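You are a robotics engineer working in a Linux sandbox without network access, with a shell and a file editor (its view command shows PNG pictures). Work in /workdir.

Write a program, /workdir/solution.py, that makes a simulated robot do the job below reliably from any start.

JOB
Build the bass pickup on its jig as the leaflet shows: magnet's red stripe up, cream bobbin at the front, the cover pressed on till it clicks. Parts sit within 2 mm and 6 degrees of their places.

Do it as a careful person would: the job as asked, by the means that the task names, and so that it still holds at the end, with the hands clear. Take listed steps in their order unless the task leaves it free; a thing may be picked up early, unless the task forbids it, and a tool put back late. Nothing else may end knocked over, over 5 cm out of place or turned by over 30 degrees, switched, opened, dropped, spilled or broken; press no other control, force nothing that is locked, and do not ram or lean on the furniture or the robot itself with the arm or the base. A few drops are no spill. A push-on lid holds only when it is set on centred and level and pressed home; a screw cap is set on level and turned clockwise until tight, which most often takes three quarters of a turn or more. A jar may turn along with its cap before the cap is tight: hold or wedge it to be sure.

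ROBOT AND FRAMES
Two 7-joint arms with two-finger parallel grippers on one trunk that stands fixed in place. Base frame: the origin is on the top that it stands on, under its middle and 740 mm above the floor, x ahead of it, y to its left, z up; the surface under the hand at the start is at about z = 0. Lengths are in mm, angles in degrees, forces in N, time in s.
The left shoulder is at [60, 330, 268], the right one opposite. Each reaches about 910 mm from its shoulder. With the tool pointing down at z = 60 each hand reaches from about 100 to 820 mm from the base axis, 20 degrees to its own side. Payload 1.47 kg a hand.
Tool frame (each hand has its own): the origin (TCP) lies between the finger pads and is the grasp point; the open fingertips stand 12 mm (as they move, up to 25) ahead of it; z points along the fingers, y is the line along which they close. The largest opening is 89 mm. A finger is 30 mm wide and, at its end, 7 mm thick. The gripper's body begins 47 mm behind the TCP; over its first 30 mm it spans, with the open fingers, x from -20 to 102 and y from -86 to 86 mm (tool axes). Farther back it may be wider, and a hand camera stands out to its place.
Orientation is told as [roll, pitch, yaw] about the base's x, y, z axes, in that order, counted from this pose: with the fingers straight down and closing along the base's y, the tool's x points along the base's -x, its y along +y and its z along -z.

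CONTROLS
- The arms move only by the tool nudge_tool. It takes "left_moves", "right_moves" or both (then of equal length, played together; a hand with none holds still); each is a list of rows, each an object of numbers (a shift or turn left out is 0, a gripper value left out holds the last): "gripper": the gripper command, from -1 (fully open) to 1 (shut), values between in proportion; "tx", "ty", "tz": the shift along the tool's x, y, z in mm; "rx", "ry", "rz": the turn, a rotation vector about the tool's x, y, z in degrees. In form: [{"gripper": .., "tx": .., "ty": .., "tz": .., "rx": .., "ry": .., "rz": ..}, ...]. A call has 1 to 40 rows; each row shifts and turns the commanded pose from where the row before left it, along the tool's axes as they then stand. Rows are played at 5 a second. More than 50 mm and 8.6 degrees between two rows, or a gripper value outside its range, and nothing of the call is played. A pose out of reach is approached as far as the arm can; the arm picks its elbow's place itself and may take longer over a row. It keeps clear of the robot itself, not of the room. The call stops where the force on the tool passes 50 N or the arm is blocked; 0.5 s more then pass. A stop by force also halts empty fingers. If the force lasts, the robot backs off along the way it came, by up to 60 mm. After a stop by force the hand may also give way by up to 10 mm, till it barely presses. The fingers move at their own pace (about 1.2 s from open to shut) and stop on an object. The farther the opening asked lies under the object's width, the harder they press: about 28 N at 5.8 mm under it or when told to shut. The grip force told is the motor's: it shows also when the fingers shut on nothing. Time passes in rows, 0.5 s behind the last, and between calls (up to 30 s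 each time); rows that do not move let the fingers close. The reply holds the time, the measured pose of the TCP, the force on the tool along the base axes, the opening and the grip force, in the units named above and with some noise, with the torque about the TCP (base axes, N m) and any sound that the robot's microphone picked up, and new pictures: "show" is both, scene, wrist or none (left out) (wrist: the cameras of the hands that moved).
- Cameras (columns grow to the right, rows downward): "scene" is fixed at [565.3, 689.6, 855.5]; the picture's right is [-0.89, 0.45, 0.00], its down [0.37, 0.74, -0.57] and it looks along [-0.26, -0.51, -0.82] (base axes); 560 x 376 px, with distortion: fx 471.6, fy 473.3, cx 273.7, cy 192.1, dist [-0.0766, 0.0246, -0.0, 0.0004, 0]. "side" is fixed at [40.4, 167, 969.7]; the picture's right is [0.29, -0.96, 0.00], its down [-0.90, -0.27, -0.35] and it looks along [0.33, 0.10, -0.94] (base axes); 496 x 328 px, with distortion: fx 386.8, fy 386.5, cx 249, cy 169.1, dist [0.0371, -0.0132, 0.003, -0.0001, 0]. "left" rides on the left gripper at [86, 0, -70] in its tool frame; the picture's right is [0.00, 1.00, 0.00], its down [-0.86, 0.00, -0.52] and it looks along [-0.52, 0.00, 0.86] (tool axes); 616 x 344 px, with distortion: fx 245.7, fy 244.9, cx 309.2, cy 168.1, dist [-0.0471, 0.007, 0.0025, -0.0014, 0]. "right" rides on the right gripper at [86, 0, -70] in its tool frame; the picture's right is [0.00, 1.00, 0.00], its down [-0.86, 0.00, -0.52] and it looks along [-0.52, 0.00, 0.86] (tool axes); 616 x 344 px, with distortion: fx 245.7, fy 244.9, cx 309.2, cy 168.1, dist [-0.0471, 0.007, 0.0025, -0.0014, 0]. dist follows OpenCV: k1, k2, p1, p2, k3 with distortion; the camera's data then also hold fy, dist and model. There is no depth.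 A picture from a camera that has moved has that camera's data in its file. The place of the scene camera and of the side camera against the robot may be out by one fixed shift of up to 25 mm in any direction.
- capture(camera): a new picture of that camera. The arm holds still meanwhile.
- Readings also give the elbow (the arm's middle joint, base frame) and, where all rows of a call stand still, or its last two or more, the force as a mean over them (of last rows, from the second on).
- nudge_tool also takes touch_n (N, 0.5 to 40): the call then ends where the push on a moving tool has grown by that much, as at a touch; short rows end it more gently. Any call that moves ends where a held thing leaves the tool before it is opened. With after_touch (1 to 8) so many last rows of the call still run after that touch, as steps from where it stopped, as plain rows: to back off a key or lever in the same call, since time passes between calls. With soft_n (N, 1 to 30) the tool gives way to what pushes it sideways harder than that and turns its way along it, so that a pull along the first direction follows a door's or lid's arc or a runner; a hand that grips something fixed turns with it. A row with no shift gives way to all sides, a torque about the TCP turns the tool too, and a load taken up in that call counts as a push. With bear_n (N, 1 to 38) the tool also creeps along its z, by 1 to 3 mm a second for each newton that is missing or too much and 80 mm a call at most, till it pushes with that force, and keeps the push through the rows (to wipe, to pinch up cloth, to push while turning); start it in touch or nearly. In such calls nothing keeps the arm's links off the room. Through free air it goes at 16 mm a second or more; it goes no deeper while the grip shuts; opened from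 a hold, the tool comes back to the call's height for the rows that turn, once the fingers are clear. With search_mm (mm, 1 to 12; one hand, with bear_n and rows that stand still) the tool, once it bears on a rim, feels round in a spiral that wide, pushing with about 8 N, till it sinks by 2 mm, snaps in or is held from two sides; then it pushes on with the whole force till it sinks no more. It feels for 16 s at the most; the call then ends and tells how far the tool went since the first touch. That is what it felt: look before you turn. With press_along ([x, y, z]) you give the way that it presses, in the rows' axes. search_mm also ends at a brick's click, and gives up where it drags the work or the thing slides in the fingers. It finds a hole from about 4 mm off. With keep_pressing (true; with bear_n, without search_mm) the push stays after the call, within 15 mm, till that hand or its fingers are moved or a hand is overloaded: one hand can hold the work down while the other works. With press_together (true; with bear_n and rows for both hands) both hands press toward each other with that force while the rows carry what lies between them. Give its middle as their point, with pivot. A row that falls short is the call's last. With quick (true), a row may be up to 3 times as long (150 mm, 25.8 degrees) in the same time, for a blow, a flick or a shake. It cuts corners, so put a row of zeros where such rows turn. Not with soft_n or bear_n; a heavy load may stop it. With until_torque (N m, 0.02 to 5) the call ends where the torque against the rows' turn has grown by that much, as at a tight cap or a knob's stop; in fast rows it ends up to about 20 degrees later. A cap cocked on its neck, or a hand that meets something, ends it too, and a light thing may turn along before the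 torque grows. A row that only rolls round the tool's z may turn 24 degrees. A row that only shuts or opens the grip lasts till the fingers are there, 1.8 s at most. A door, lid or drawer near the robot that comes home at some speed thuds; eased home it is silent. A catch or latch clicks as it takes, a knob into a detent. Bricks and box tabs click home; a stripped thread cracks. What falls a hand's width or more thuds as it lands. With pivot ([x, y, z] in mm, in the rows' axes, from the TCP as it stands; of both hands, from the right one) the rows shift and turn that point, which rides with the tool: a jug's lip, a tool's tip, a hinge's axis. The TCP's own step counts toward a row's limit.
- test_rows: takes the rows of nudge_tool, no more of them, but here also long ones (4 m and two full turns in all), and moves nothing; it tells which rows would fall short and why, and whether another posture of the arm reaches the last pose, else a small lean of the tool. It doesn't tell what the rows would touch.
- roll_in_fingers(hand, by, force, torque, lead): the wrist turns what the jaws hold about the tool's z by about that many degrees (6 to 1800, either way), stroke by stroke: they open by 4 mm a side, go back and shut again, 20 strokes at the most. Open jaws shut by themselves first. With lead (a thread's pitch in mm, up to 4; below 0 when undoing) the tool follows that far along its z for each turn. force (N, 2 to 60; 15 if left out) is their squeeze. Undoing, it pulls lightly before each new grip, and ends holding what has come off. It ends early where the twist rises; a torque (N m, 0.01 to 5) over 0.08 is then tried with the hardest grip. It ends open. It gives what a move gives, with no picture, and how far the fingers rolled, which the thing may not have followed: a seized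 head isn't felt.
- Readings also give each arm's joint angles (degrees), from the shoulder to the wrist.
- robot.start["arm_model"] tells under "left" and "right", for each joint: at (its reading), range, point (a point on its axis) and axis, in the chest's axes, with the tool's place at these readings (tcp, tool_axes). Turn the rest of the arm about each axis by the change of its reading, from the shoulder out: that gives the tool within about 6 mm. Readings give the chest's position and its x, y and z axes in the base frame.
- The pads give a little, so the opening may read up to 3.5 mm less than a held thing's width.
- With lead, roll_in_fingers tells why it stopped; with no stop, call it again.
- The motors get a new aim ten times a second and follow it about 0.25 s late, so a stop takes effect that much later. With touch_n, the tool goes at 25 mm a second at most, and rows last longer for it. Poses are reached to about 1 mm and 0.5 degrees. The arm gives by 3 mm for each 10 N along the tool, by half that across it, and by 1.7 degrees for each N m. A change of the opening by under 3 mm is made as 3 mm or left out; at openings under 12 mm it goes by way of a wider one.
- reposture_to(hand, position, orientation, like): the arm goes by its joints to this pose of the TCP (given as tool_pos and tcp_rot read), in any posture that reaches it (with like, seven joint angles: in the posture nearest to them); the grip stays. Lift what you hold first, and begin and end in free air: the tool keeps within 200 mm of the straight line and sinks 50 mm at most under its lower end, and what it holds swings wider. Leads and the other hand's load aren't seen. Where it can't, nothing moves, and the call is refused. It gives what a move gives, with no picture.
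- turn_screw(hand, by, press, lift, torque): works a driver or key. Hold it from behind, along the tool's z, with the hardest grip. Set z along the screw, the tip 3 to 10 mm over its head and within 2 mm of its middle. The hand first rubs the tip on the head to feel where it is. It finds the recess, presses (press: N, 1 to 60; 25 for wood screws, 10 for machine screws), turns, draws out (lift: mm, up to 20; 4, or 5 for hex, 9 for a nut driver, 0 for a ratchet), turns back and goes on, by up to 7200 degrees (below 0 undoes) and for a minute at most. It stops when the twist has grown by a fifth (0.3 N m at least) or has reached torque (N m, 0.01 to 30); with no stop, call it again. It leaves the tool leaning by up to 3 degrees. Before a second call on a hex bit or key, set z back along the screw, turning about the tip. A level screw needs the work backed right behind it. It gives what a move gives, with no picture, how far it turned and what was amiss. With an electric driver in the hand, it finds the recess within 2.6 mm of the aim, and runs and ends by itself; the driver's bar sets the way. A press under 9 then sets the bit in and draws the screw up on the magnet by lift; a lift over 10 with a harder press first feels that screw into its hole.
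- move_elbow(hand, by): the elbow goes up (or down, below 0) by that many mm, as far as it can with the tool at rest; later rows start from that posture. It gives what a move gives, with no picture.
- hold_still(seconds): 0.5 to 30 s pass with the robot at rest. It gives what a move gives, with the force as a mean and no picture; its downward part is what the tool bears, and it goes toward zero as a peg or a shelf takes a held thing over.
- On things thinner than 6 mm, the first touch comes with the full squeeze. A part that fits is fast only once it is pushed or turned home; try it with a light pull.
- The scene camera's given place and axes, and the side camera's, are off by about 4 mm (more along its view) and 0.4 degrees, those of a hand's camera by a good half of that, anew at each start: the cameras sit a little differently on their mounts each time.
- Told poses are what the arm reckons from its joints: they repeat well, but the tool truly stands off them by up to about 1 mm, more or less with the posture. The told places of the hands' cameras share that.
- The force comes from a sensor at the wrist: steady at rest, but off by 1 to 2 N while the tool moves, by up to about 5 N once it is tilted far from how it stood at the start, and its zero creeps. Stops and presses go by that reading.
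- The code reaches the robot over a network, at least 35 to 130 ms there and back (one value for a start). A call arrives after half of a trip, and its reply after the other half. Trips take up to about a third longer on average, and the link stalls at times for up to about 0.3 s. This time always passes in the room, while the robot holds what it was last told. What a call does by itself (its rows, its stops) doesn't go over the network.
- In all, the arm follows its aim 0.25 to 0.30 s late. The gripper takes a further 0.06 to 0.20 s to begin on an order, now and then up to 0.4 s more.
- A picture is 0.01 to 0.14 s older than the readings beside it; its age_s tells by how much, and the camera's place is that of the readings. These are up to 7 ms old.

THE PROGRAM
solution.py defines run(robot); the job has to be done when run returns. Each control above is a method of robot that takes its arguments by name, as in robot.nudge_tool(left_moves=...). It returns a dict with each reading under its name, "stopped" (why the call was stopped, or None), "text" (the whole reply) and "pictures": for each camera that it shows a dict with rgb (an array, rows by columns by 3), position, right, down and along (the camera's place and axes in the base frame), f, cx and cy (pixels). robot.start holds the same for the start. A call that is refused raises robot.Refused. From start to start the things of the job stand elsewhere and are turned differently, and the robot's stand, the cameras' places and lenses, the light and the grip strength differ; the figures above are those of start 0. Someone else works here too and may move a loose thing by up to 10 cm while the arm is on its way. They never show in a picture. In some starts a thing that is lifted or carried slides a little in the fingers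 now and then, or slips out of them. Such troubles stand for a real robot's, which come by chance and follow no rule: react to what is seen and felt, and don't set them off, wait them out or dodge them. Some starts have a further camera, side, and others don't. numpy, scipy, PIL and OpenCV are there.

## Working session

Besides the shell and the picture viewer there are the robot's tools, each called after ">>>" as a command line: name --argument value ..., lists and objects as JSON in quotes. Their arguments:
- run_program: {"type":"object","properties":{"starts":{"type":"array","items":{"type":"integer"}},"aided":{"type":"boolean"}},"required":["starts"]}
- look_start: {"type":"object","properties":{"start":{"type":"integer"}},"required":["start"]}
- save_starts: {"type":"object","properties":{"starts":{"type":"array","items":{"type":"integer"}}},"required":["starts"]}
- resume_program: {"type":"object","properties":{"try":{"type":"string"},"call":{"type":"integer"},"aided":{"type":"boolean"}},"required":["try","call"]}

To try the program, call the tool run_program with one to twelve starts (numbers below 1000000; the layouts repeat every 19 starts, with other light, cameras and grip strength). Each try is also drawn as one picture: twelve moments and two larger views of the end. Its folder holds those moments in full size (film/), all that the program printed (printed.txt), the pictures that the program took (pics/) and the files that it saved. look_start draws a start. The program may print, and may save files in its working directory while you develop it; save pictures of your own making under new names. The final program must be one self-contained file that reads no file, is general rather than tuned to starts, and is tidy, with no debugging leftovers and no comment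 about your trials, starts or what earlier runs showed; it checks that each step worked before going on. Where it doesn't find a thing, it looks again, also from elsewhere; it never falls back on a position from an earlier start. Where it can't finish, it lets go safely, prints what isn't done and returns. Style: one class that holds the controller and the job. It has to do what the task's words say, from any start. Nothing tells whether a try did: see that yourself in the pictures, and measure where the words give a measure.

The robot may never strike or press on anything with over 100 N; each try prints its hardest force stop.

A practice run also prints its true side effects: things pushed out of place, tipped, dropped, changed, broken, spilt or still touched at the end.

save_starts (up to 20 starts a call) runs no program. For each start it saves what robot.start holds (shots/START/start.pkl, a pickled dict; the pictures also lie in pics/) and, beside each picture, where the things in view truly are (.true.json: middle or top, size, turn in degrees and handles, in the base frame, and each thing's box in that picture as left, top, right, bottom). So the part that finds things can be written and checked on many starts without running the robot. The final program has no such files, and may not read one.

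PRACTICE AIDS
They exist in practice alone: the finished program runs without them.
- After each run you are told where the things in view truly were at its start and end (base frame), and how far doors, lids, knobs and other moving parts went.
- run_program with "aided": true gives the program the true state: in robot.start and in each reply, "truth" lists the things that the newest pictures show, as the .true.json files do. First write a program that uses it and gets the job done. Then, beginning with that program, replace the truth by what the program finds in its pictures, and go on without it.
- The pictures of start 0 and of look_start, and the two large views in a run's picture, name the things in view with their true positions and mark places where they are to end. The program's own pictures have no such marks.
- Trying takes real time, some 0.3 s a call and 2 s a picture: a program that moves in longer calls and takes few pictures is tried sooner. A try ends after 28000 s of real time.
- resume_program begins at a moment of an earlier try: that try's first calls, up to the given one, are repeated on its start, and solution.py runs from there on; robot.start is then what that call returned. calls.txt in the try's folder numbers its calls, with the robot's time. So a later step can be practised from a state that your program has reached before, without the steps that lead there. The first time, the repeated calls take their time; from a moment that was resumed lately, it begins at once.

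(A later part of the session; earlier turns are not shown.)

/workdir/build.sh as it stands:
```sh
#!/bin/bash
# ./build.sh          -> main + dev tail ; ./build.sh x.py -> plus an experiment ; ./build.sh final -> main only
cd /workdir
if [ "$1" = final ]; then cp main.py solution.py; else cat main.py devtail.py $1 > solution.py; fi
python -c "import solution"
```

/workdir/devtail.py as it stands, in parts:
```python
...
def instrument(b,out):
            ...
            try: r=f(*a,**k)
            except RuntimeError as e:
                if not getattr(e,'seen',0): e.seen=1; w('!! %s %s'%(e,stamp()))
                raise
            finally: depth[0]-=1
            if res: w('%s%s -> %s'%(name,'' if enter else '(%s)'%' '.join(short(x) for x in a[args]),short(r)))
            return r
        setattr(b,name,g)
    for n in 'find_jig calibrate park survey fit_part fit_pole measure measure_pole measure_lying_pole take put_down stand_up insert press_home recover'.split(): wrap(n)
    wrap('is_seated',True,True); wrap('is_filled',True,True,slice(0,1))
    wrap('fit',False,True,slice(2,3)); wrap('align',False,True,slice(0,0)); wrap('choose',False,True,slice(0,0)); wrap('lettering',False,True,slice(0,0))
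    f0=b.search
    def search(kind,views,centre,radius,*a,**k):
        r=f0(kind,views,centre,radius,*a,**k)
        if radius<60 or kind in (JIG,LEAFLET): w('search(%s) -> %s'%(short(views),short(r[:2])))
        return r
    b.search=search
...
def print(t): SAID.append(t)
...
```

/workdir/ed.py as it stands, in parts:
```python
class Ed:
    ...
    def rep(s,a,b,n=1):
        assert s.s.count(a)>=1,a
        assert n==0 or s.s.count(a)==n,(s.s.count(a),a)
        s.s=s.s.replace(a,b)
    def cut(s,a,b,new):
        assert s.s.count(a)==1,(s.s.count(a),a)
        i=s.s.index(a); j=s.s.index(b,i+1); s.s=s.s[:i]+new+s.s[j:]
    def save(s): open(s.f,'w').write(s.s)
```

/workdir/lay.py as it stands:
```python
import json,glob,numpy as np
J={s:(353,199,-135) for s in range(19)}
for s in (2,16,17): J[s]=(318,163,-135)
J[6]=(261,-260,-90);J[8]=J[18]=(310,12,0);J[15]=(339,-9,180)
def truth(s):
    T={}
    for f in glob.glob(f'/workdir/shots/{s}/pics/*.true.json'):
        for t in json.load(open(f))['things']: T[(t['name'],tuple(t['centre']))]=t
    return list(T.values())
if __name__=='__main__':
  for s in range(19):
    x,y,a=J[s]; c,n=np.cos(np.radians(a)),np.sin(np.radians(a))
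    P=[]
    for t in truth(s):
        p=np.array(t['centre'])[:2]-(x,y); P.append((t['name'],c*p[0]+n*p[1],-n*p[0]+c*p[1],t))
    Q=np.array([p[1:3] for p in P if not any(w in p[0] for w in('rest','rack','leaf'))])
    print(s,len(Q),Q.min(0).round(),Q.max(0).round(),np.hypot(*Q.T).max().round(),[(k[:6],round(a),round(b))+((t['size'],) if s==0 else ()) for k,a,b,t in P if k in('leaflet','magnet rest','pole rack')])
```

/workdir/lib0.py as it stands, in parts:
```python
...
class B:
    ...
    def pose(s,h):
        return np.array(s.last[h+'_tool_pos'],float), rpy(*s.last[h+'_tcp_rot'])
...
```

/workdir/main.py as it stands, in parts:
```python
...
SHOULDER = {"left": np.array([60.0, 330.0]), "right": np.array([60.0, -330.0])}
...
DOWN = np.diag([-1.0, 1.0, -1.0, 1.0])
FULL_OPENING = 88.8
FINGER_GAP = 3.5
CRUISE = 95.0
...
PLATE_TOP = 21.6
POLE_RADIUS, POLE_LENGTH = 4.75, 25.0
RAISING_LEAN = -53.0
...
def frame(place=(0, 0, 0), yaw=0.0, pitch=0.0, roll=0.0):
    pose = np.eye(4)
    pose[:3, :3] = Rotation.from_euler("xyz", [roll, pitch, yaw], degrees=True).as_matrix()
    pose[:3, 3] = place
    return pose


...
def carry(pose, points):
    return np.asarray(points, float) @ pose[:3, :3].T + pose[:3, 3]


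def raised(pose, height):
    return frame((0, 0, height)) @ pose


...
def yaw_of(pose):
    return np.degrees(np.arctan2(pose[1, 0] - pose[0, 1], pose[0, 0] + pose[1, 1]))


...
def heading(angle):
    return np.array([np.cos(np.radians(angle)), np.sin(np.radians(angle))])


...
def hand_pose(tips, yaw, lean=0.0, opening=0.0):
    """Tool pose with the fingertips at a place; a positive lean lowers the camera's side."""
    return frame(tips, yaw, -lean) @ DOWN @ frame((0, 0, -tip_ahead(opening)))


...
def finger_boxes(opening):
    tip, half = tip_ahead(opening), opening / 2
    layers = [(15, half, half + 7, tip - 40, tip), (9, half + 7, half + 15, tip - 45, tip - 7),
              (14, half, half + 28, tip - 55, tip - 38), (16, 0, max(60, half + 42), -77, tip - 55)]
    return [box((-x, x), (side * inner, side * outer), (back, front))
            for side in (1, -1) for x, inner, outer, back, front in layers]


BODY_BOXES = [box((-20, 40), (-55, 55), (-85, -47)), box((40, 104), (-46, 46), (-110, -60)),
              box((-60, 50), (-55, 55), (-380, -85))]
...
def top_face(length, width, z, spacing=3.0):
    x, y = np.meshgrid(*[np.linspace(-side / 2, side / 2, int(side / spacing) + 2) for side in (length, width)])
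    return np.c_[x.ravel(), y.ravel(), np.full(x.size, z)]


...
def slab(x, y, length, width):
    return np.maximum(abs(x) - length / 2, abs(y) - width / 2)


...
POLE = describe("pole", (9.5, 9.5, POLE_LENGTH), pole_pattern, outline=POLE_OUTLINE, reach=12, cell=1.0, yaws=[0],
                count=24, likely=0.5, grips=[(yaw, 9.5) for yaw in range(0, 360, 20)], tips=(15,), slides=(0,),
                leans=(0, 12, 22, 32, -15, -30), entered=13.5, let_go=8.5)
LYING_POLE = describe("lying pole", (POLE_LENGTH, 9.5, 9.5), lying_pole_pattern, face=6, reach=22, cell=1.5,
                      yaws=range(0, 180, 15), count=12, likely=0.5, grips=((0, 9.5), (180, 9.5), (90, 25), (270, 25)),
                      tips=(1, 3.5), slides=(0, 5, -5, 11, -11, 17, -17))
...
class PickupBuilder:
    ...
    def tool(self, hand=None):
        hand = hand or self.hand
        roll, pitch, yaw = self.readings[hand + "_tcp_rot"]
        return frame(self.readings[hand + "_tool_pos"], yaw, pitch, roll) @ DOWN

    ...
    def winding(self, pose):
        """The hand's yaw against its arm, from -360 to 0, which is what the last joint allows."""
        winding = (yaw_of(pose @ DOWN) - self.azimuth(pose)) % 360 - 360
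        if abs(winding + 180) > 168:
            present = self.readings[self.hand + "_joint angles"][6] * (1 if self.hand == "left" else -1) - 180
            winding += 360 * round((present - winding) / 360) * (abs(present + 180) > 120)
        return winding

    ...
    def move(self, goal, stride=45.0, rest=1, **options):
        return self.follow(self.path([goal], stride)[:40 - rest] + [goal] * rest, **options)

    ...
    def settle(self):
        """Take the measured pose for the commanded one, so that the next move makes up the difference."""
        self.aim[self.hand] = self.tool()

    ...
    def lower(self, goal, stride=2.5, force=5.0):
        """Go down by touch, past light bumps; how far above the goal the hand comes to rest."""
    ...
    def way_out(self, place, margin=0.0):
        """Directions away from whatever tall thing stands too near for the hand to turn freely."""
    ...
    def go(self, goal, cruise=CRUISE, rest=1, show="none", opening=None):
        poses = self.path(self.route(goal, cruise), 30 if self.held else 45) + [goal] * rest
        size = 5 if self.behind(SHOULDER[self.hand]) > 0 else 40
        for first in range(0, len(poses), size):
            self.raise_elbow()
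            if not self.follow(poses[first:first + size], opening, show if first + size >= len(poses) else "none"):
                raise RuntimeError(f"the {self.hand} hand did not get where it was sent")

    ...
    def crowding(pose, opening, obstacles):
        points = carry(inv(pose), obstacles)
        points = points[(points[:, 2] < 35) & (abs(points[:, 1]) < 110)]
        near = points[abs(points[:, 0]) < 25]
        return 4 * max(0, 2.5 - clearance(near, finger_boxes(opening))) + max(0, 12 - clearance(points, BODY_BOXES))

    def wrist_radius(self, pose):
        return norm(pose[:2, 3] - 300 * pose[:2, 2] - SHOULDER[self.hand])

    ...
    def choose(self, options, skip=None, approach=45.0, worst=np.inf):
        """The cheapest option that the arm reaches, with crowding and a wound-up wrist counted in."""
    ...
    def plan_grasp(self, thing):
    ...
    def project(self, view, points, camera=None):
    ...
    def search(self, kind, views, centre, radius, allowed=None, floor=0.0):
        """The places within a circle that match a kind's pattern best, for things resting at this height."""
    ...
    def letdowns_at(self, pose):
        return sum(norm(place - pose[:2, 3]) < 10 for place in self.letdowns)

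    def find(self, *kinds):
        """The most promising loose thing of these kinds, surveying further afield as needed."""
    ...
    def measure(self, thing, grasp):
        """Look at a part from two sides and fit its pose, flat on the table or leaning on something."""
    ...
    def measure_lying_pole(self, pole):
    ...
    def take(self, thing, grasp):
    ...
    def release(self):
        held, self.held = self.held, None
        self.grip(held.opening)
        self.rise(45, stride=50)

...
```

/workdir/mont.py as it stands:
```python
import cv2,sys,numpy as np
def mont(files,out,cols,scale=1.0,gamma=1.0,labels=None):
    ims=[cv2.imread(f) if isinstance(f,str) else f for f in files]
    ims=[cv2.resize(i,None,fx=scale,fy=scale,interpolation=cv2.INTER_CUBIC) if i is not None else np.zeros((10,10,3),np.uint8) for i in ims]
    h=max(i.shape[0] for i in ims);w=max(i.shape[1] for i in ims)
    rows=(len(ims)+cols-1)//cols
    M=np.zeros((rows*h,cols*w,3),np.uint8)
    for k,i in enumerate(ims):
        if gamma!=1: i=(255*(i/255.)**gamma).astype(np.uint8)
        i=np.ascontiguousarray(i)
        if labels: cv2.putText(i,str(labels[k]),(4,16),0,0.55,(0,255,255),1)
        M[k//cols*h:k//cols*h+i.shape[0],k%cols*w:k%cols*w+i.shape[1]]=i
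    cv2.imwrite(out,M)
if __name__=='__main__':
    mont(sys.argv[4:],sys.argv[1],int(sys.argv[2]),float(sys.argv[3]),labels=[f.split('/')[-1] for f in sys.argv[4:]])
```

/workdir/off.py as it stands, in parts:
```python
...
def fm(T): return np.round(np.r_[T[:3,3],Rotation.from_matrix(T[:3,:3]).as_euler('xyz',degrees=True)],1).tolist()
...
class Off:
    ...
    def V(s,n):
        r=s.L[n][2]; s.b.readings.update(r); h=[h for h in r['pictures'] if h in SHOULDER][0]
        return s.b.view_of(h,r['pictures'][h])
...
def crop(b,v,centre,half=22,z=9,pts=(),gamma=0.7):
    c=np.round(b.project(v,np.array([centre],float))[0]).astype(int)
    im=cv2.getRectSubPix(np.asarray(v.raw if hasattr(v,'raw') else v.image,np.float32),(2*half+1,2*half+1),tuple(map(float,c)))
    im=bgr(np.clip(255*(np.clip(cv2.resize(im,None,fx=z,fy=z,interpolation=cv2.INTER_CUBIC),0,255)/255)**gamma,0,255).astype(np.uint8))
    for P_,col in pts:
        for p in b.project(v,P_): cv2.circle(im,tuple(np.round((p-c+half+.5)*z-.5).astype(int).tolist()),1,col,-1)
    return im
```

View /workdir/view/a.png

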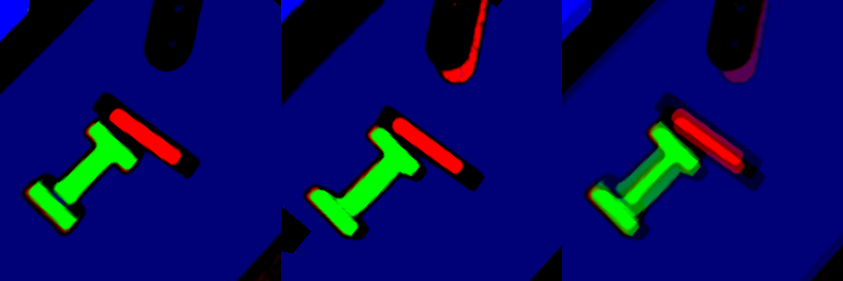

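```bash
cd /workdir && grep -n "things \[" runs/017_start18/trace.txt | cut -c1-420 | head -4; grep -n "stand_up" runs/017_start18/trace.txt | head -3; n=$(grep -n "stand_up" runs/017_start18/trace.txt | head -1 | cut -d: -f1); sed -n "$((n-1)),$((n+45))p" runs/017_start18/trace.txt | cut -c1-190; python - <<'EOF'
from lay import *
for t in truth(18):
    if 'pole' in t['name']: print(t['name'],t['centre'],t['yaw'],t['tilt'])
EOF
```

```text
19:  things [v13 v14 v15 v16 v17 v18..8] pole 340,-75 0.94; pole 258,77 0.93; pole 350,73 0.91; pole 361,-242 0.90; pole 495,-210 0.86; lying pole 430,30 0.85; baseplate 64,-104 0.76; black bobbin 174,54 0.74; pole 310,215 0.69; magnet 397,139 0.63; cream bobbin 222,180 0.63; pole 395,113 0.50; pole 235,-325 0.43; cover 488,176 0.40; lying pole 208,-366 0.38; lying pole 175,258 0.35; pole 1,50 0.34
133: things [v105 v106 v107 v108] pole 350,73 0.95; pole 361,-242 0.95; pole 340,-75 0.95; pole 258,77 0.91; pole 310,216 0.87; pole 495,-210 0.86; lying pole 431,30 0.82; pole 235,-325 0.43; lying pole 427,46 0.43; lying pole 208,-366 0.38; lying pole 365,-261 0.35; lying pole 175,258 0.35; cover 484,172 0.34; pole 1,50 0.34; pole 194,-325 0.32; lying pole 52,-0 0.30; lying pole 238,-372 0.29
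241: stand_up(<lying pole [431.1,29.5,0.0,0.0,0.0,120.0] s=0.82>) #209 t431 r919
fit_pole(6 False) #209 t431 r919
 stand_up(<lying pole [431.1,29.5,0.0,0.0,0.0,120.0] s=0.82>) #209 t431 r919
  choose() -> <[431.1,29.5,25.5,0.0,0.0,-60.0] c=0.20>
  measure_lying_pole(<lying pole [431.1,29.5,0.0,0.0,0.0,120.0] s=0.82>) #209 t431 r919
   choose() -> <[431.1,29.5,92.1,0.0,0.0,89.1] c=1.12>
   choose() -> <[431.1,29.5,92.1,0.0,0.0,179.1] c=0.04>
   choose() -> <[431.1,29.5,92.1,0.0,0.0,-90.9] c=0.04>
   choose() -> <[431.1,29.5,92.1,0.0,0.0,-0.9] c=1.12>
   search([v210 v211 v212 v213]) -> [<lying pole [430.4,30.2,0.0,0.0,0.0,123.0] s=0.85>]
  choose() -> <[420.3,45.8,25.7,0.0,53.0,123.0] c=0.50>
  take(<lying pole [430.4,30.2,0.0,0.0,0.0,123.0] s=0.82> <[420.3,45.8,25.7,0.0,53.0,123.0] c=0.50>) #214 t447 r944
   elbow#215 right [248.0, -312.1, 497.9] -> [194.9, -259.9, 524.0] J[18, 21, 28, 116, -14, 46, -125] None
   play#218 ['touch_n'] [420.4,46.2,27.3,-0.2,53.0,122.6] F[-0.7,-0.7,3.0] op17.2 gf1  
   play#219 [] [420.1,46.5,27.1,0.0,53.0,123.2] F[-0.7,-0.6,3.1] op9.2 gf28  
  put_down() #220 t463 r969
    unreachable [369.0,-195.8,-6.8,0.3,-37.0,140.0] right hand would fall short: row 7, 8, 9 (row 7: the arm would meet the robot's body; short by 0.0 mm and 8.0 degrees; no clear po
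   choose() -> <[382.5,-232.1,-6.8,0.3,-37.0,-100.0] c=0.12>
   play#223 [] [382.2,-233.1,51.7,175.9,-87.5,83.6] F[-0.2,-0.7,-1.2] op9.2 gf28 the force on the tool passed its limit at 50 
   !! the right hand did not get where it was sent #223 t472 r994
recover() #223 t472 r994
 put_down() #224 t473 r997
   unreachable [369.0,-195.8,-6.8,0.3,-37.0,140.0] right hand would fall short: row 8, 9, 10 (row 8: the arm would meet the robot's body; short by 0.0 mm and 8.0 degrees; another po
  choose() -> <[382.5,-232.1,-6.8,0.3,-37.0,-100.0] c=0.12>
  play#227 [] [386.4,-232.7,52.5,162.2,-87.6,98.2] F[2.0,-1.0,-1.4] op9.2 gf27 the force on the tool passed its limit at 50 
  !! the right hand did not get where it was sent #227 t479 r1013
recover() #227 t479 r1013
 put_down() #228 t480 r1016
   unreachable [369.0,-195.8,-6.8,0.3,-37.0,140.0] right hand would fall short: row 8, 9, 10 (row 8: the arm would meet the robot's body; short by 0.0 mm and 8.0 degrees; another po
  choose() -> <[382.5,-232.1,-6.8,0.3,-37.0,-100.0] c=0.12>
  play#231 [] [384.5,-232.9,52.1,172.2,-87.5,88.8] F[1.4,-0.9,-0.9] op9.2 gf28 the force on the tool passed its limit at 50 
  !! the right hand did not get where it was sent #231 t486 r1033
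recover() #231 t486 r1033
 put_down() #232 t488 r1036
   unreachable [369.0,-195.8,-6.8,0.3,-37.0,140.0] right hand would fall short: row 9, 10, 11 (row 9: the arm would meet the robot's body; short by 0.0 mm and 8.0 degrees; another p
  choose() -> <[382.5,-232.1,-6.8,0.3,-37.0,-100.0] c=0.12>
  play#235 [] [384.6,-232.8,55.3,172.7,-89.0,89.1] F[-8.6,-1.1,-8.6] op9.2 gf28 the force on the tool passed its limit at 55 
  !! the right hand did not get where it was sent #235 t494 r1054
recover() #235 t494 r1054
 play#236 [] [388.0,-233.5,57.9,42.3,-88.7,-141.0] F[-1.3,-1.1,0.5] op9.2 gf28 the force on the tool passed its limit at 50 
 put_down() #236 t494 r1056
   unreachable [369.0,-195.8,-6.8,0.3,-37.0,140.0] right hand would fall short: row 9, 10, 11 (row 9: the arm would meet the robot's body; short by 0.0 mm and 8.0 degrees; another p
  choose() -> <[382.5,-232.1,-6.8,0.3,-37.0,-100.0] c=0.12>
  elbow#239 right [154.0, -570.9, 416.1] -> [227.1, -483.9, 461.0] J[-47, 40, 18, 139, 65, 82, -174] None
  play#240 [] [383.7,-232.0,52.4,171.2,-87.7,89.0] F[0.6,-0.4,-0.9] op9.2 gf28 the force on the tool passed its limit at 50 
  !! the right hand did not get where it was sent #240 t502 r1075
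recover() #240 t502 r1075
 put_down() #241 t503 r1078
pole piece [362.0, -244.0, 13.0] -170.0 0
pole piece [257.0, 78.0, 13.0] -160.0 0
pole piece [496.0, -211.0, 13.0] -115.0 0
pole piece [351.0, 74.0, 13.0] -163.0 0
pole piece [419.0, 45.0, 13.0] 120.0 0
pole piece [310.0, 217.0, 13.0] 7.0 0
pole piece [340.0, -76.0, 13.0] 68.0 0
pole piece [431.0, 30.0, 5.0] 33.0 90
pole rack [500.0, -30.0, 7.0] 0.0 0
```

```bash
cd /workdir && for f in runs/01[67]_start*/trace.txt; do grep -H -B4 "!! the part slipped" $f | cut -c1-200; done | head -80
```

```text
runs/017_start0/trace.txt-  play#248 [] [72.1,154.5,40.3,0.0,-12.0,119.9] F[-0.1,0.1,0.2] op9.6 gf28  
runs/017_start0/trace.txt- insert([356.8,182.3,21.6,0.0,0.0,-134.6]) #249 t516 r1150
runs/017_start0/trace.txt-  choose() -> <[360.8,186.3,73.9,-0.0,-12.0,-134.6] c=0.16>
runs/017_start0/trace.txt-  play#250 [] [233.1,165.8,98.3,-0.2,-11.9,155.8] F[-0.3,0.0,0.1] op0.0 gf23 the held thing left the tool; the commanded  
runs/017_start0/trace.txt:  !! the part slipped out of the fingers #250 t519 r1156
runs/017_start15/trace.txt- take(<cream bobbin [554.7,-130.9,-0.6,0.0,-0.0,19.9] s=0.76> <[554.7,-130.9,29.1,-0.0,0.0,-160.1] c=1.73>) #90 t218 r377
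runs/017_start15/trace.txt-  play#93 ['touch_n'] [555.4,-131.2,28.6,-0.0,0.3,-160.3] F[-0.1,-0.6,0.7] op29.5 gf0  
runs/017_start15/trace.txt-  play#94 [] [555.5,-131.2,28.7,0.1,-0.3,-160.3] F[0.1,-0.4,1.2] op22.3 gf28  
runs/017_start15/trace.txt-  play#95 [] [555.2,-130.6,74.3,0.1,-0.2,-160.3] F[0.3,-0.6,0.5] op0.0 gf13 the held thing left the tool; the commanded  
runs/017_start15/trace.txt:  !! the part slipped out of the fingers #95 t227 r391
```

```bash
cd /workdir && cat > t1.py <<'EOF'
from off import *
o=Off('017_start18'); b=o.b
for ns in ([13,14,15,16,17,18,19,20],[105,106,107,108],[210,211,212,213]):
    vs=[o.V(n) for n in ns if o.L[n][2].get('pictures')]
    print(len(vs))
    for k in (POLE,LYING_POLE):
        print(k.name,[(fm(t.pose)[:2],fm(t.pose)[5],round(t.score,2)) for t in b.search(k,vs,np.array([425,35.]),40)[:4]])
ims=[crop(b,v,(425,38,8),30,4) for v in vs]
o=Off('017_start5'); b=o.b
vs=[o.V(n) for n in (38,39,40,41)]
fine = SimpleNamespace(**{**vars(LYING_POLE), "cell": 0.7, "yaws": range(0, 180, 3)})
for f in (-2,0,2,4,6,8,10):
    print(f,[(fm(t.pose)[:2],fm(t.pose)[5],round(t.score,2)) for t in b.search(fine,vs,np.array([330,243.]),10,floor=f)[:4]])
print([(fm(t.pose)[:2],fm(t.pose)[5],round(t.score,2)) for t in b.search(POLE,vs,np.array([330,243.]),20)[:4]])
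print(carry(inv(b.jig),(330,243,9)),yaw_of(b.jig))
ims2=[crop(b,v,(330,243,8),30,4) for v in vs]
cv2.imwrite('view/a.png',np.vstack([np.hstack(ims),np.hstack(ims2)]))
EOF
python t1.py
```

```text
8
pole [([417.0, 44.0], 0.0, 0.72), ([421.0, 29.0], 0.0, 0.37), ([401.0, 6.0], 0.0, 0.29), ([400.0, 17.0], 0.0, 0.27)]
lying pole [([431.0, 29.0], 120.0, 0.86), ([401.0, 9.5], 90.0, 0.56), ([426.5, 45.5], 90.0, 0.34), ([386.0, 42.5], 165.0, 0.25)]
4
pole [([417.0, 44.0], 0.0, 0.7), ([421.0, 28.0], 0.0, 0.39), ([427.0, 16.0], 0.0, 0.31), ([400.0, 4.0], 0.0, 0.26)]
lying pole [([431.0, 29.0], 120.0, 0.84), ([401.0, 9.5], 90.0, 0.57), ([426.5, 45.5], 90.0, 0.44), ([386.0, 41.0], 150.0, 0.25)]
4
pole [([418.0, 45.0], 0.0, 0.77), ([436.0, 36.0], 0.0, 0.36), ([425.0, 25.0], 0.0, 0.35), ([407.0, 7.0], 0.0, 0.3)]
lying pole [([431.0, 30.5], 120.0, 0.84), ([402.5, 11.0], 90.0, 0.54), ([423.5, 45.5], 105.0, 0.31), ([386.0, 42.5], 150.0, 0.26)]
-2 [([330.7, 243.7], 138.0, 0.41)]
0 [([330.7, 243.7], 138.0, 0.45)]
2 [([331.4, 243.0], 135.0, 0.48)]
4 [([331.4, 243.0], 135.0, 0.48)]
6 [([328.6, 245.1], 135.0, 0.47)]
8 [([329.3, 245.1], 132.0, 0.44)]
10 [([330.0, 244.4], 132.0, 0.41)]
[([326.0, 252.0], 0.0, 0.35), ([333.0, 246.0], 0.0, 0.28), ([331.0, 233.0], 0.0, 0.26), ([349.0, 249.0], 0.0, 0.24)]
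[-14.90655073 -48.88362891   9.        ] -135.0288754956113
```

View /workdir/view/a.png

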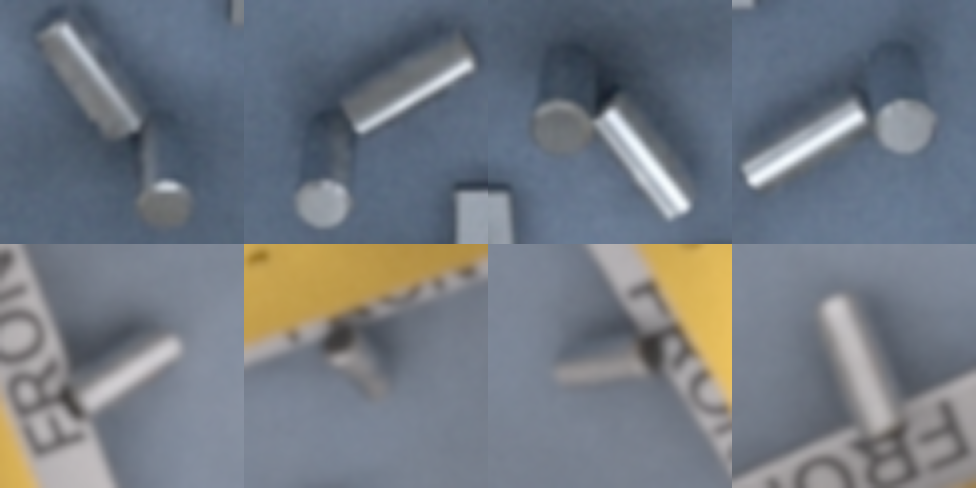

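```bash
cd /workdir && cat ed.py && cp main.py main_017.py && cat > e1.py <<'EOF'
from ed import Ed
e=Ed()
e.rep('''def clearance(points, boxes):''','''def corners(boxes, margin=0.0):
    return [np.stack(np.meshgrid(*zip(low - margin, high + margin)), -1).reshape(-1, 3) for low, high in boxes]


def clearance(points, boxes):''')
e.rep('''            for low, high in view.fingers:
                corners = np.stack(np.meshgrid(*zip(low - 1, high + 1)), -1).reshape(-1, 3)
                pixels = self.project(view, carry(view.tool, corners))
''','''            for finger in corners(view.fingers, 1.0):
                pixels = self.project(view, carry(view.tool, finger))
''')
e.rep('''    grips: pairs of hand yaw and width; tips: fingertip heights over its foot; slides: shifts of the
    grip; seat: its place on the jig; entered: the gap over the seat under which it has found its
    pins or hole; let_go: the gap at which it is released.
''','''    grips: pairs of hand yaw and width; tips: fingertip heights over its foot; slides: shifts of the
    grip; long_slides, end_grips: further ones, good only for moving it to an open place; seat: its
    place on the jig; entered: the gap over the seat under which it has found its pins or hole;
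    let_go: the gap at which it is released.
''')
e.rep('''slides=(0, 8, -8, 16, -16), leans=(0,), let_go=-3.0)''','''slides=(0, 8, 16), long_slides=(24, 32), end_grips=(),
                leans=(0,), let_go=-3.0)''')
e.rep('''tips=(9,), slides=(0,), leans=(0, 12),
                 seat''','''tips=(9,), slides=(0,), long_slides=(),
                 leans=(0, 12), seat''')
e.rep('''slides=(0, 6, -6, 12, -12, 17, -17), seat=(0, 0, PLATE_TOP), entered=1.3)''','''slides=(0, 6, 12, 17), long_slides=(22, 27, 32), end_grips=((90, 64), (270, 64)),
                  seat=(0, 0, PLATE_TOP), entered=1.3)''')
e.rep('''tips=(15,), slides=(0,),
                leans''','''tips=(15,), slides=(0,),
                long_slides=(), leans''')
e.rep('''grips=((0, 9.5), (180, 9.5), (90, 25), (270, 25)),
                      tips=(1, 3.5), slides=(0, 5, -5, 11, -11, 17, -17))''','''end_grips=((90, POLE_LENGTH), (270, POLE_LENGTH)),
                      tips=(1, 3.5), slides=(0, 5, 11, 17), long_slides=())''')
e.rep('''    def within_reach(self, pose, approach):''','''    def suits_the_arm(self, pose):
        return (180 < self.wrist_radius(pose) < 700 and abs(self.winding(pose) + 180) < 158 and pose[2, 2] < -0.5
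                and carry(pose, np.vstack(corners(BODY_BOXES)))[:, 2].min() > 6)

    def within_reach(self, pose, approach):''')
e.rep('''        options = [option for option in options
                   if 180 < self.wrist_radius(option.pose) < 700 and abs(self.winding(option.pose) + 180) < 158]
''','''        options = [option for option in options if self.suits_the_arm(option.pose)]
''')
e.cut('    def grasp_option(self','    def plan_grasp(self','''    @staticmethod
    def grasp_option(thing, local, width, cost=0.0, direct=False):
        """A grasp; a direct one leaves the fingers room to set the thing on the jig."""
        return SimpleNamespace(pose=thing.pose @ local, local=local, width=width, cost=cost, direct=direct,
                               opening=min(width + 2 * FINGER_GAP, FULL_OPENING))

    def grasps(self, thing):
        kind, doubt = thing.kind, 3 * self.letdowns_at(thing.pose)
        holds = [(*grip, slide, slide in kind.slides) for grip in kind.grips for slide in kind.slides + kind.long_slides]
        holds += [(*grip, slide, False) for grip in kind.end_grips for slide in (0, 5, 10)]
        options = []
        for (yaw, width, slide, direct), tips, lean in product(holds, kind.tips, kind.leans):
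            cost = slide / 6 + abs(lean) / 8 + (tips - kind.tips[0]) / 2 + 4 * (not direct)
            for shift in {slide, -slide}:
                local = hand_pose((*(shift * heading(yaw)), tips + abs(lean) / 8), yaw, lean, width)
                options.append(self.grasp_option(thing, local, width, cost + doubt * self.random.random(), direct))
        return options

''')
e.rep('from types import SimpleNamespace\n','from itertools import product\nfrom types import SimpleNamespace\n')
e.rep('''            if pole.score > 0.25 and all(norm(rival.pose[:2, 3] - pole.pose[:2, 3]) > 20 for rival in rivals):
''','''            alone = all(norm(rival.pose[:2, 3] - pole.pose[:2, 3]) > 20 for rival in rivals)
            if pole.score > (0.25 if alone else 0.58):
''')
e.rep('''            merit, thing = max(merits, key=lambda pair: pair[0], default=(0, None))
''','''            merit, thing = max(merits, key=lambda pair: pair[0] + (pair[1].kind is POLE and pair[0] > 0.6), default=(0, None))
''')
e.cut('    def put_down(self','    # Building','''    def free_spots(self):
        """Places on the mat within easy reach, the roomiest and nearest first."""
        spots = np.array([spot for spot in carry(self.jig, top_face(500, 440, 0, 20))[:, :2]
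                          if 330 < norm(spot - SHOULDER[self.hand]) < 560 and not self.way_out(spot)])
        taken = np.vstack([self.obstacles(spot)[::3, :2] for spot in spots[::25]] + self.letdowns)
        room = np.minimum(cKDTree(taken).query(spots)[0], 100)
        return spots[np.argsort(norm(spots - self.tool()[:2, 3], axis=1) / 10 - room)]

    def put_down(self):
        """Set what the hand holds on a free spot of the mat, turned so that it is easy to take again."""
        kind = self.held.kind
        for spot in self.free_spots()[:24:2]:
            options, obstacles = [], self.obstacles(spot)
            for turn in range(0, 360, 30):
                thing = SimpleNamespace(kind=kind, score=1.0, pose=frame((*spot, 0), turn))
                later = min(self.crowding(grasp.pose, grasp.opening, obstacles) + abs(self.wrist_radius(grasp.pose) - 400) / 50
                            for grasp in self.raising_grasps(thing)) if kind is LYING_POLE else 0
                options.append(SimpleNamespace(pose=thing.pose @ inv(self.held.pose), thing=thing,
                                               opening=self.held.opening, cost=later))
            choice = self.choose(options, worst=12)
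            if choice:
                self.target = choice.thing
                self.go(raised(choice.pose, 45), max(choice.pose[2, 3] + 55, CRUISE + 15))
                self.move(raised(choice.pose, 14), 8)
                self.move(raised(choice.pose, -6), 2, touch_n=3)
                self.release()
                self.things.append(choice.thing)
                return choice.thing
        raise RuntimeError(f"there is no room to put the {kind.name} down")

    def let_go(self):
        """Lower whatever is still held straight down until it bears, and open there."""
        self.settle()
        self.look_again_at = self.tool()[:2, 3]
        if self.held:
            self.lower(raised(self.tool(), -self.tool()[2, 3]), 6)
            self.release()

    def raising_grasps(self, pole):
        """Leaning grips with a corner of the fingers on either end of a lying pole."""
        lean = np.radians(-RAISING_LEAN)
        tips = (2.5 - POLE_LENGTH / 2 + 15 * np.cos(lean), 0, 15 * np.sin(lean) - 0.3)
        return [self.grasp_option(pole, frame(yaw=yaw) @ hand_pose(tips, 0, RAISING_LEAN, 9.5), 9.5) for yaw in (0, 180)]

    def stand_up(self, pole):
        """Stand a lying pole on its end, moving it first to an open place if it may lean on something."""
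        for _ in range(3):
            self.plan_grasp(pole)
            self.measure_lying_pole(pole)
            around = carry(inv(pole.pose), self.obstacles(pole.pose[:2, 3], pole))
            free = np.min(slab(*around.T[:2], *pole.kind.size[:2]), initial=np.inf) > 5
            grasp = self.choose(self.raising_grasps(pole), pole, worst=6) if free else None
            if grasp and not self.letdowns_at(pole.pose) % 2:
                self.take(pole, grasp)
                upright = frame(yaw=yaw_of(grasp.local @ DOWN)) @ frame((-POLE_LENGTH / 2, 0, POLE_RADIUS), pitch=90)
                self.held.kind, self.held.pose = POLE, self.held.pose @ upright
                return self.put_down()
            self.take(pole, self.plan_grasp(pole))
            pole = self.put_down()
        raise RuntimeError("there is no room to stand the pole up")

    def pick_up(self, thing):
        """Take a part in a grip that suits the jig, moving it first to an open place if need be."""
        for _ in range(3):
            self.measure(thing, self.plan_grasp(thing))
            grasp = self.plan_grasp(thing)
            self.take(thing, grasp)
            if grasp.direct:
                return
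            thing = self.put_down()
        raise RuntimeError(f"there is no room to take the {thing.kind.name} by its middle")

''')
e.rep('''        self.target = thing = self.find(kind)
        self.measure(thing, self.plan_grasp(thing))
        self.take(thing, self.plan_grasp(thing))
''','''        self.target = self.find(kind)
        self.pick_up(self.target)
''')
e.rep('''                self.target = pole = self.stand_up(pole)
''','''                pole = self.stand_up(pole)
''')
e.rep('''        if self.held:
            self.put_down()

    def persist''','''        if self.held:
            try:
                self.put_down()
            except RuntimeError as trouble:
                print(f"Setback: {trouble}")
                self.let_go()
            self.target = None

    def persist''')
e.save()
EOF
python e1.py && python - <<'EOF'
from off import *
# geometry check of the raising move
b=SimpleNamespace(grasp_option=PickupBuilder.grasp_option)
pole=SimpleNamespace(pose=frame((400,0,0),30))
for g in PickupBuilder.raising_grasps(b,pole):
    held=inv(g.pose)@pole.pose
    up=frame(yaw=yaw_of(g.local @ DOWN)) @ frame((-POLE_LENGTH / 2, 0, POLE_RADIUS), pitch=90)
    h=held@up
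    put=frame((400,0,0))@inv(h)
    print(fm(g.pose@DOWN),carry(g.pose,np.vstack(corners(BODY_BOXES)))[:,2].min().round(1),carry(g.pose,np.vstack(corners(finger_boxes(16.5))))[:,2].min().round(1))
    print(fm(put@DOWN),carry(put,np.vstack(corners(BODY_BOXES)))[:,2].min().round(1),carry(put,np.vstack(corners(finger_boxes(16.5)))).round(1)[:8].tolist())
    # the far end of the pole, in the tool frame, before and after
    print(carry(held,[(-12.5,0,4.75),(12.5,0,4.75)]).round(1).tolist(),carry(h,[(0,0,0),(0,0,25)]).round(1).tolist())
EOF
```

```text
class Ed:
    def __init__(s,f='/workdir/main.py'): s.f=f; s.s=open(f).read()
    def rep(s,a,b,n=1):
        assert s.s.count(a)>=1,a
        assert n==0 or s.s.count(a)==n,(s.s.count(a),a)
        s.s=s.s.replace(a,b)
    def cut(s,a,b,new):
        assert s.s.count(a)==1,(s.s.count(a),a)
        i=s.s.index(a); j=s.s.index(b,i+1); s.s=s.s[:i]+new+s.s[j:]
    def save(s): open(s.f,'w').write(s.s)
[416.1, 9.3, 26.4, -0.0, 53.0, 30.0] 29.7 -0.4
[378.3, -0.0, 31.1, 0.0, -37.0, -0.0] 16.4 [[381.1, 8.2, 52.3], [405.2, 8.2, 20.4], [357.1, 8.2, 34.3], [381.2, 8.2, 2.3], [381.1, 15.2, 52.3], [405.2, 15.2, 20.4], [357.1, 15.2, 34.3], [381.2, 15.2, 2.3]]
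[[1.4, -0.0, 37.9], [-13.6, 0.0, 17.9]] [[1.4, -0.0, 37.9], [-13.6, 0.0, 17.9]]
[383.9, -9.3, 26.4, 0.0, 53.0, -150.0] 29.7 -0.4
[378.3, -0.0, 31.1, 0.0, -37.0, -0.0] 16.4 [[381.1, 8.2, 52.3], [405.2, 8.2, 20.4], [357.1, 8.2, 34.3], [381.2, 8.2, 2.3], [381.1, 15.2, 52.3], [405.2, 15.2, 20.4], [357.1, 15.2, 34.3], [381.2, 15.2, 2.3]]
[[-13.6, 0.0, 17.9], [1.4, 0.0, 37.9]] [[1.4, 0.0, 37.9], [-13.6, 0.0, 17.9]]
```

```bash
cd /workdir && sed -i "s/for n in 'find_jig calibrate park survey fit_part fit_pole measure measure_pole measure_lying_pole take put_down stand_up insert press_home recover'/for n in 'find_jig calibrate park survey fit_part fit_pole measure measure_pole measure_lying_pole take put_down let_go stand_up insert press_home recover'/" devtail.py && ./build.sh && python -c "import solution"
```

```text
(no output)
```

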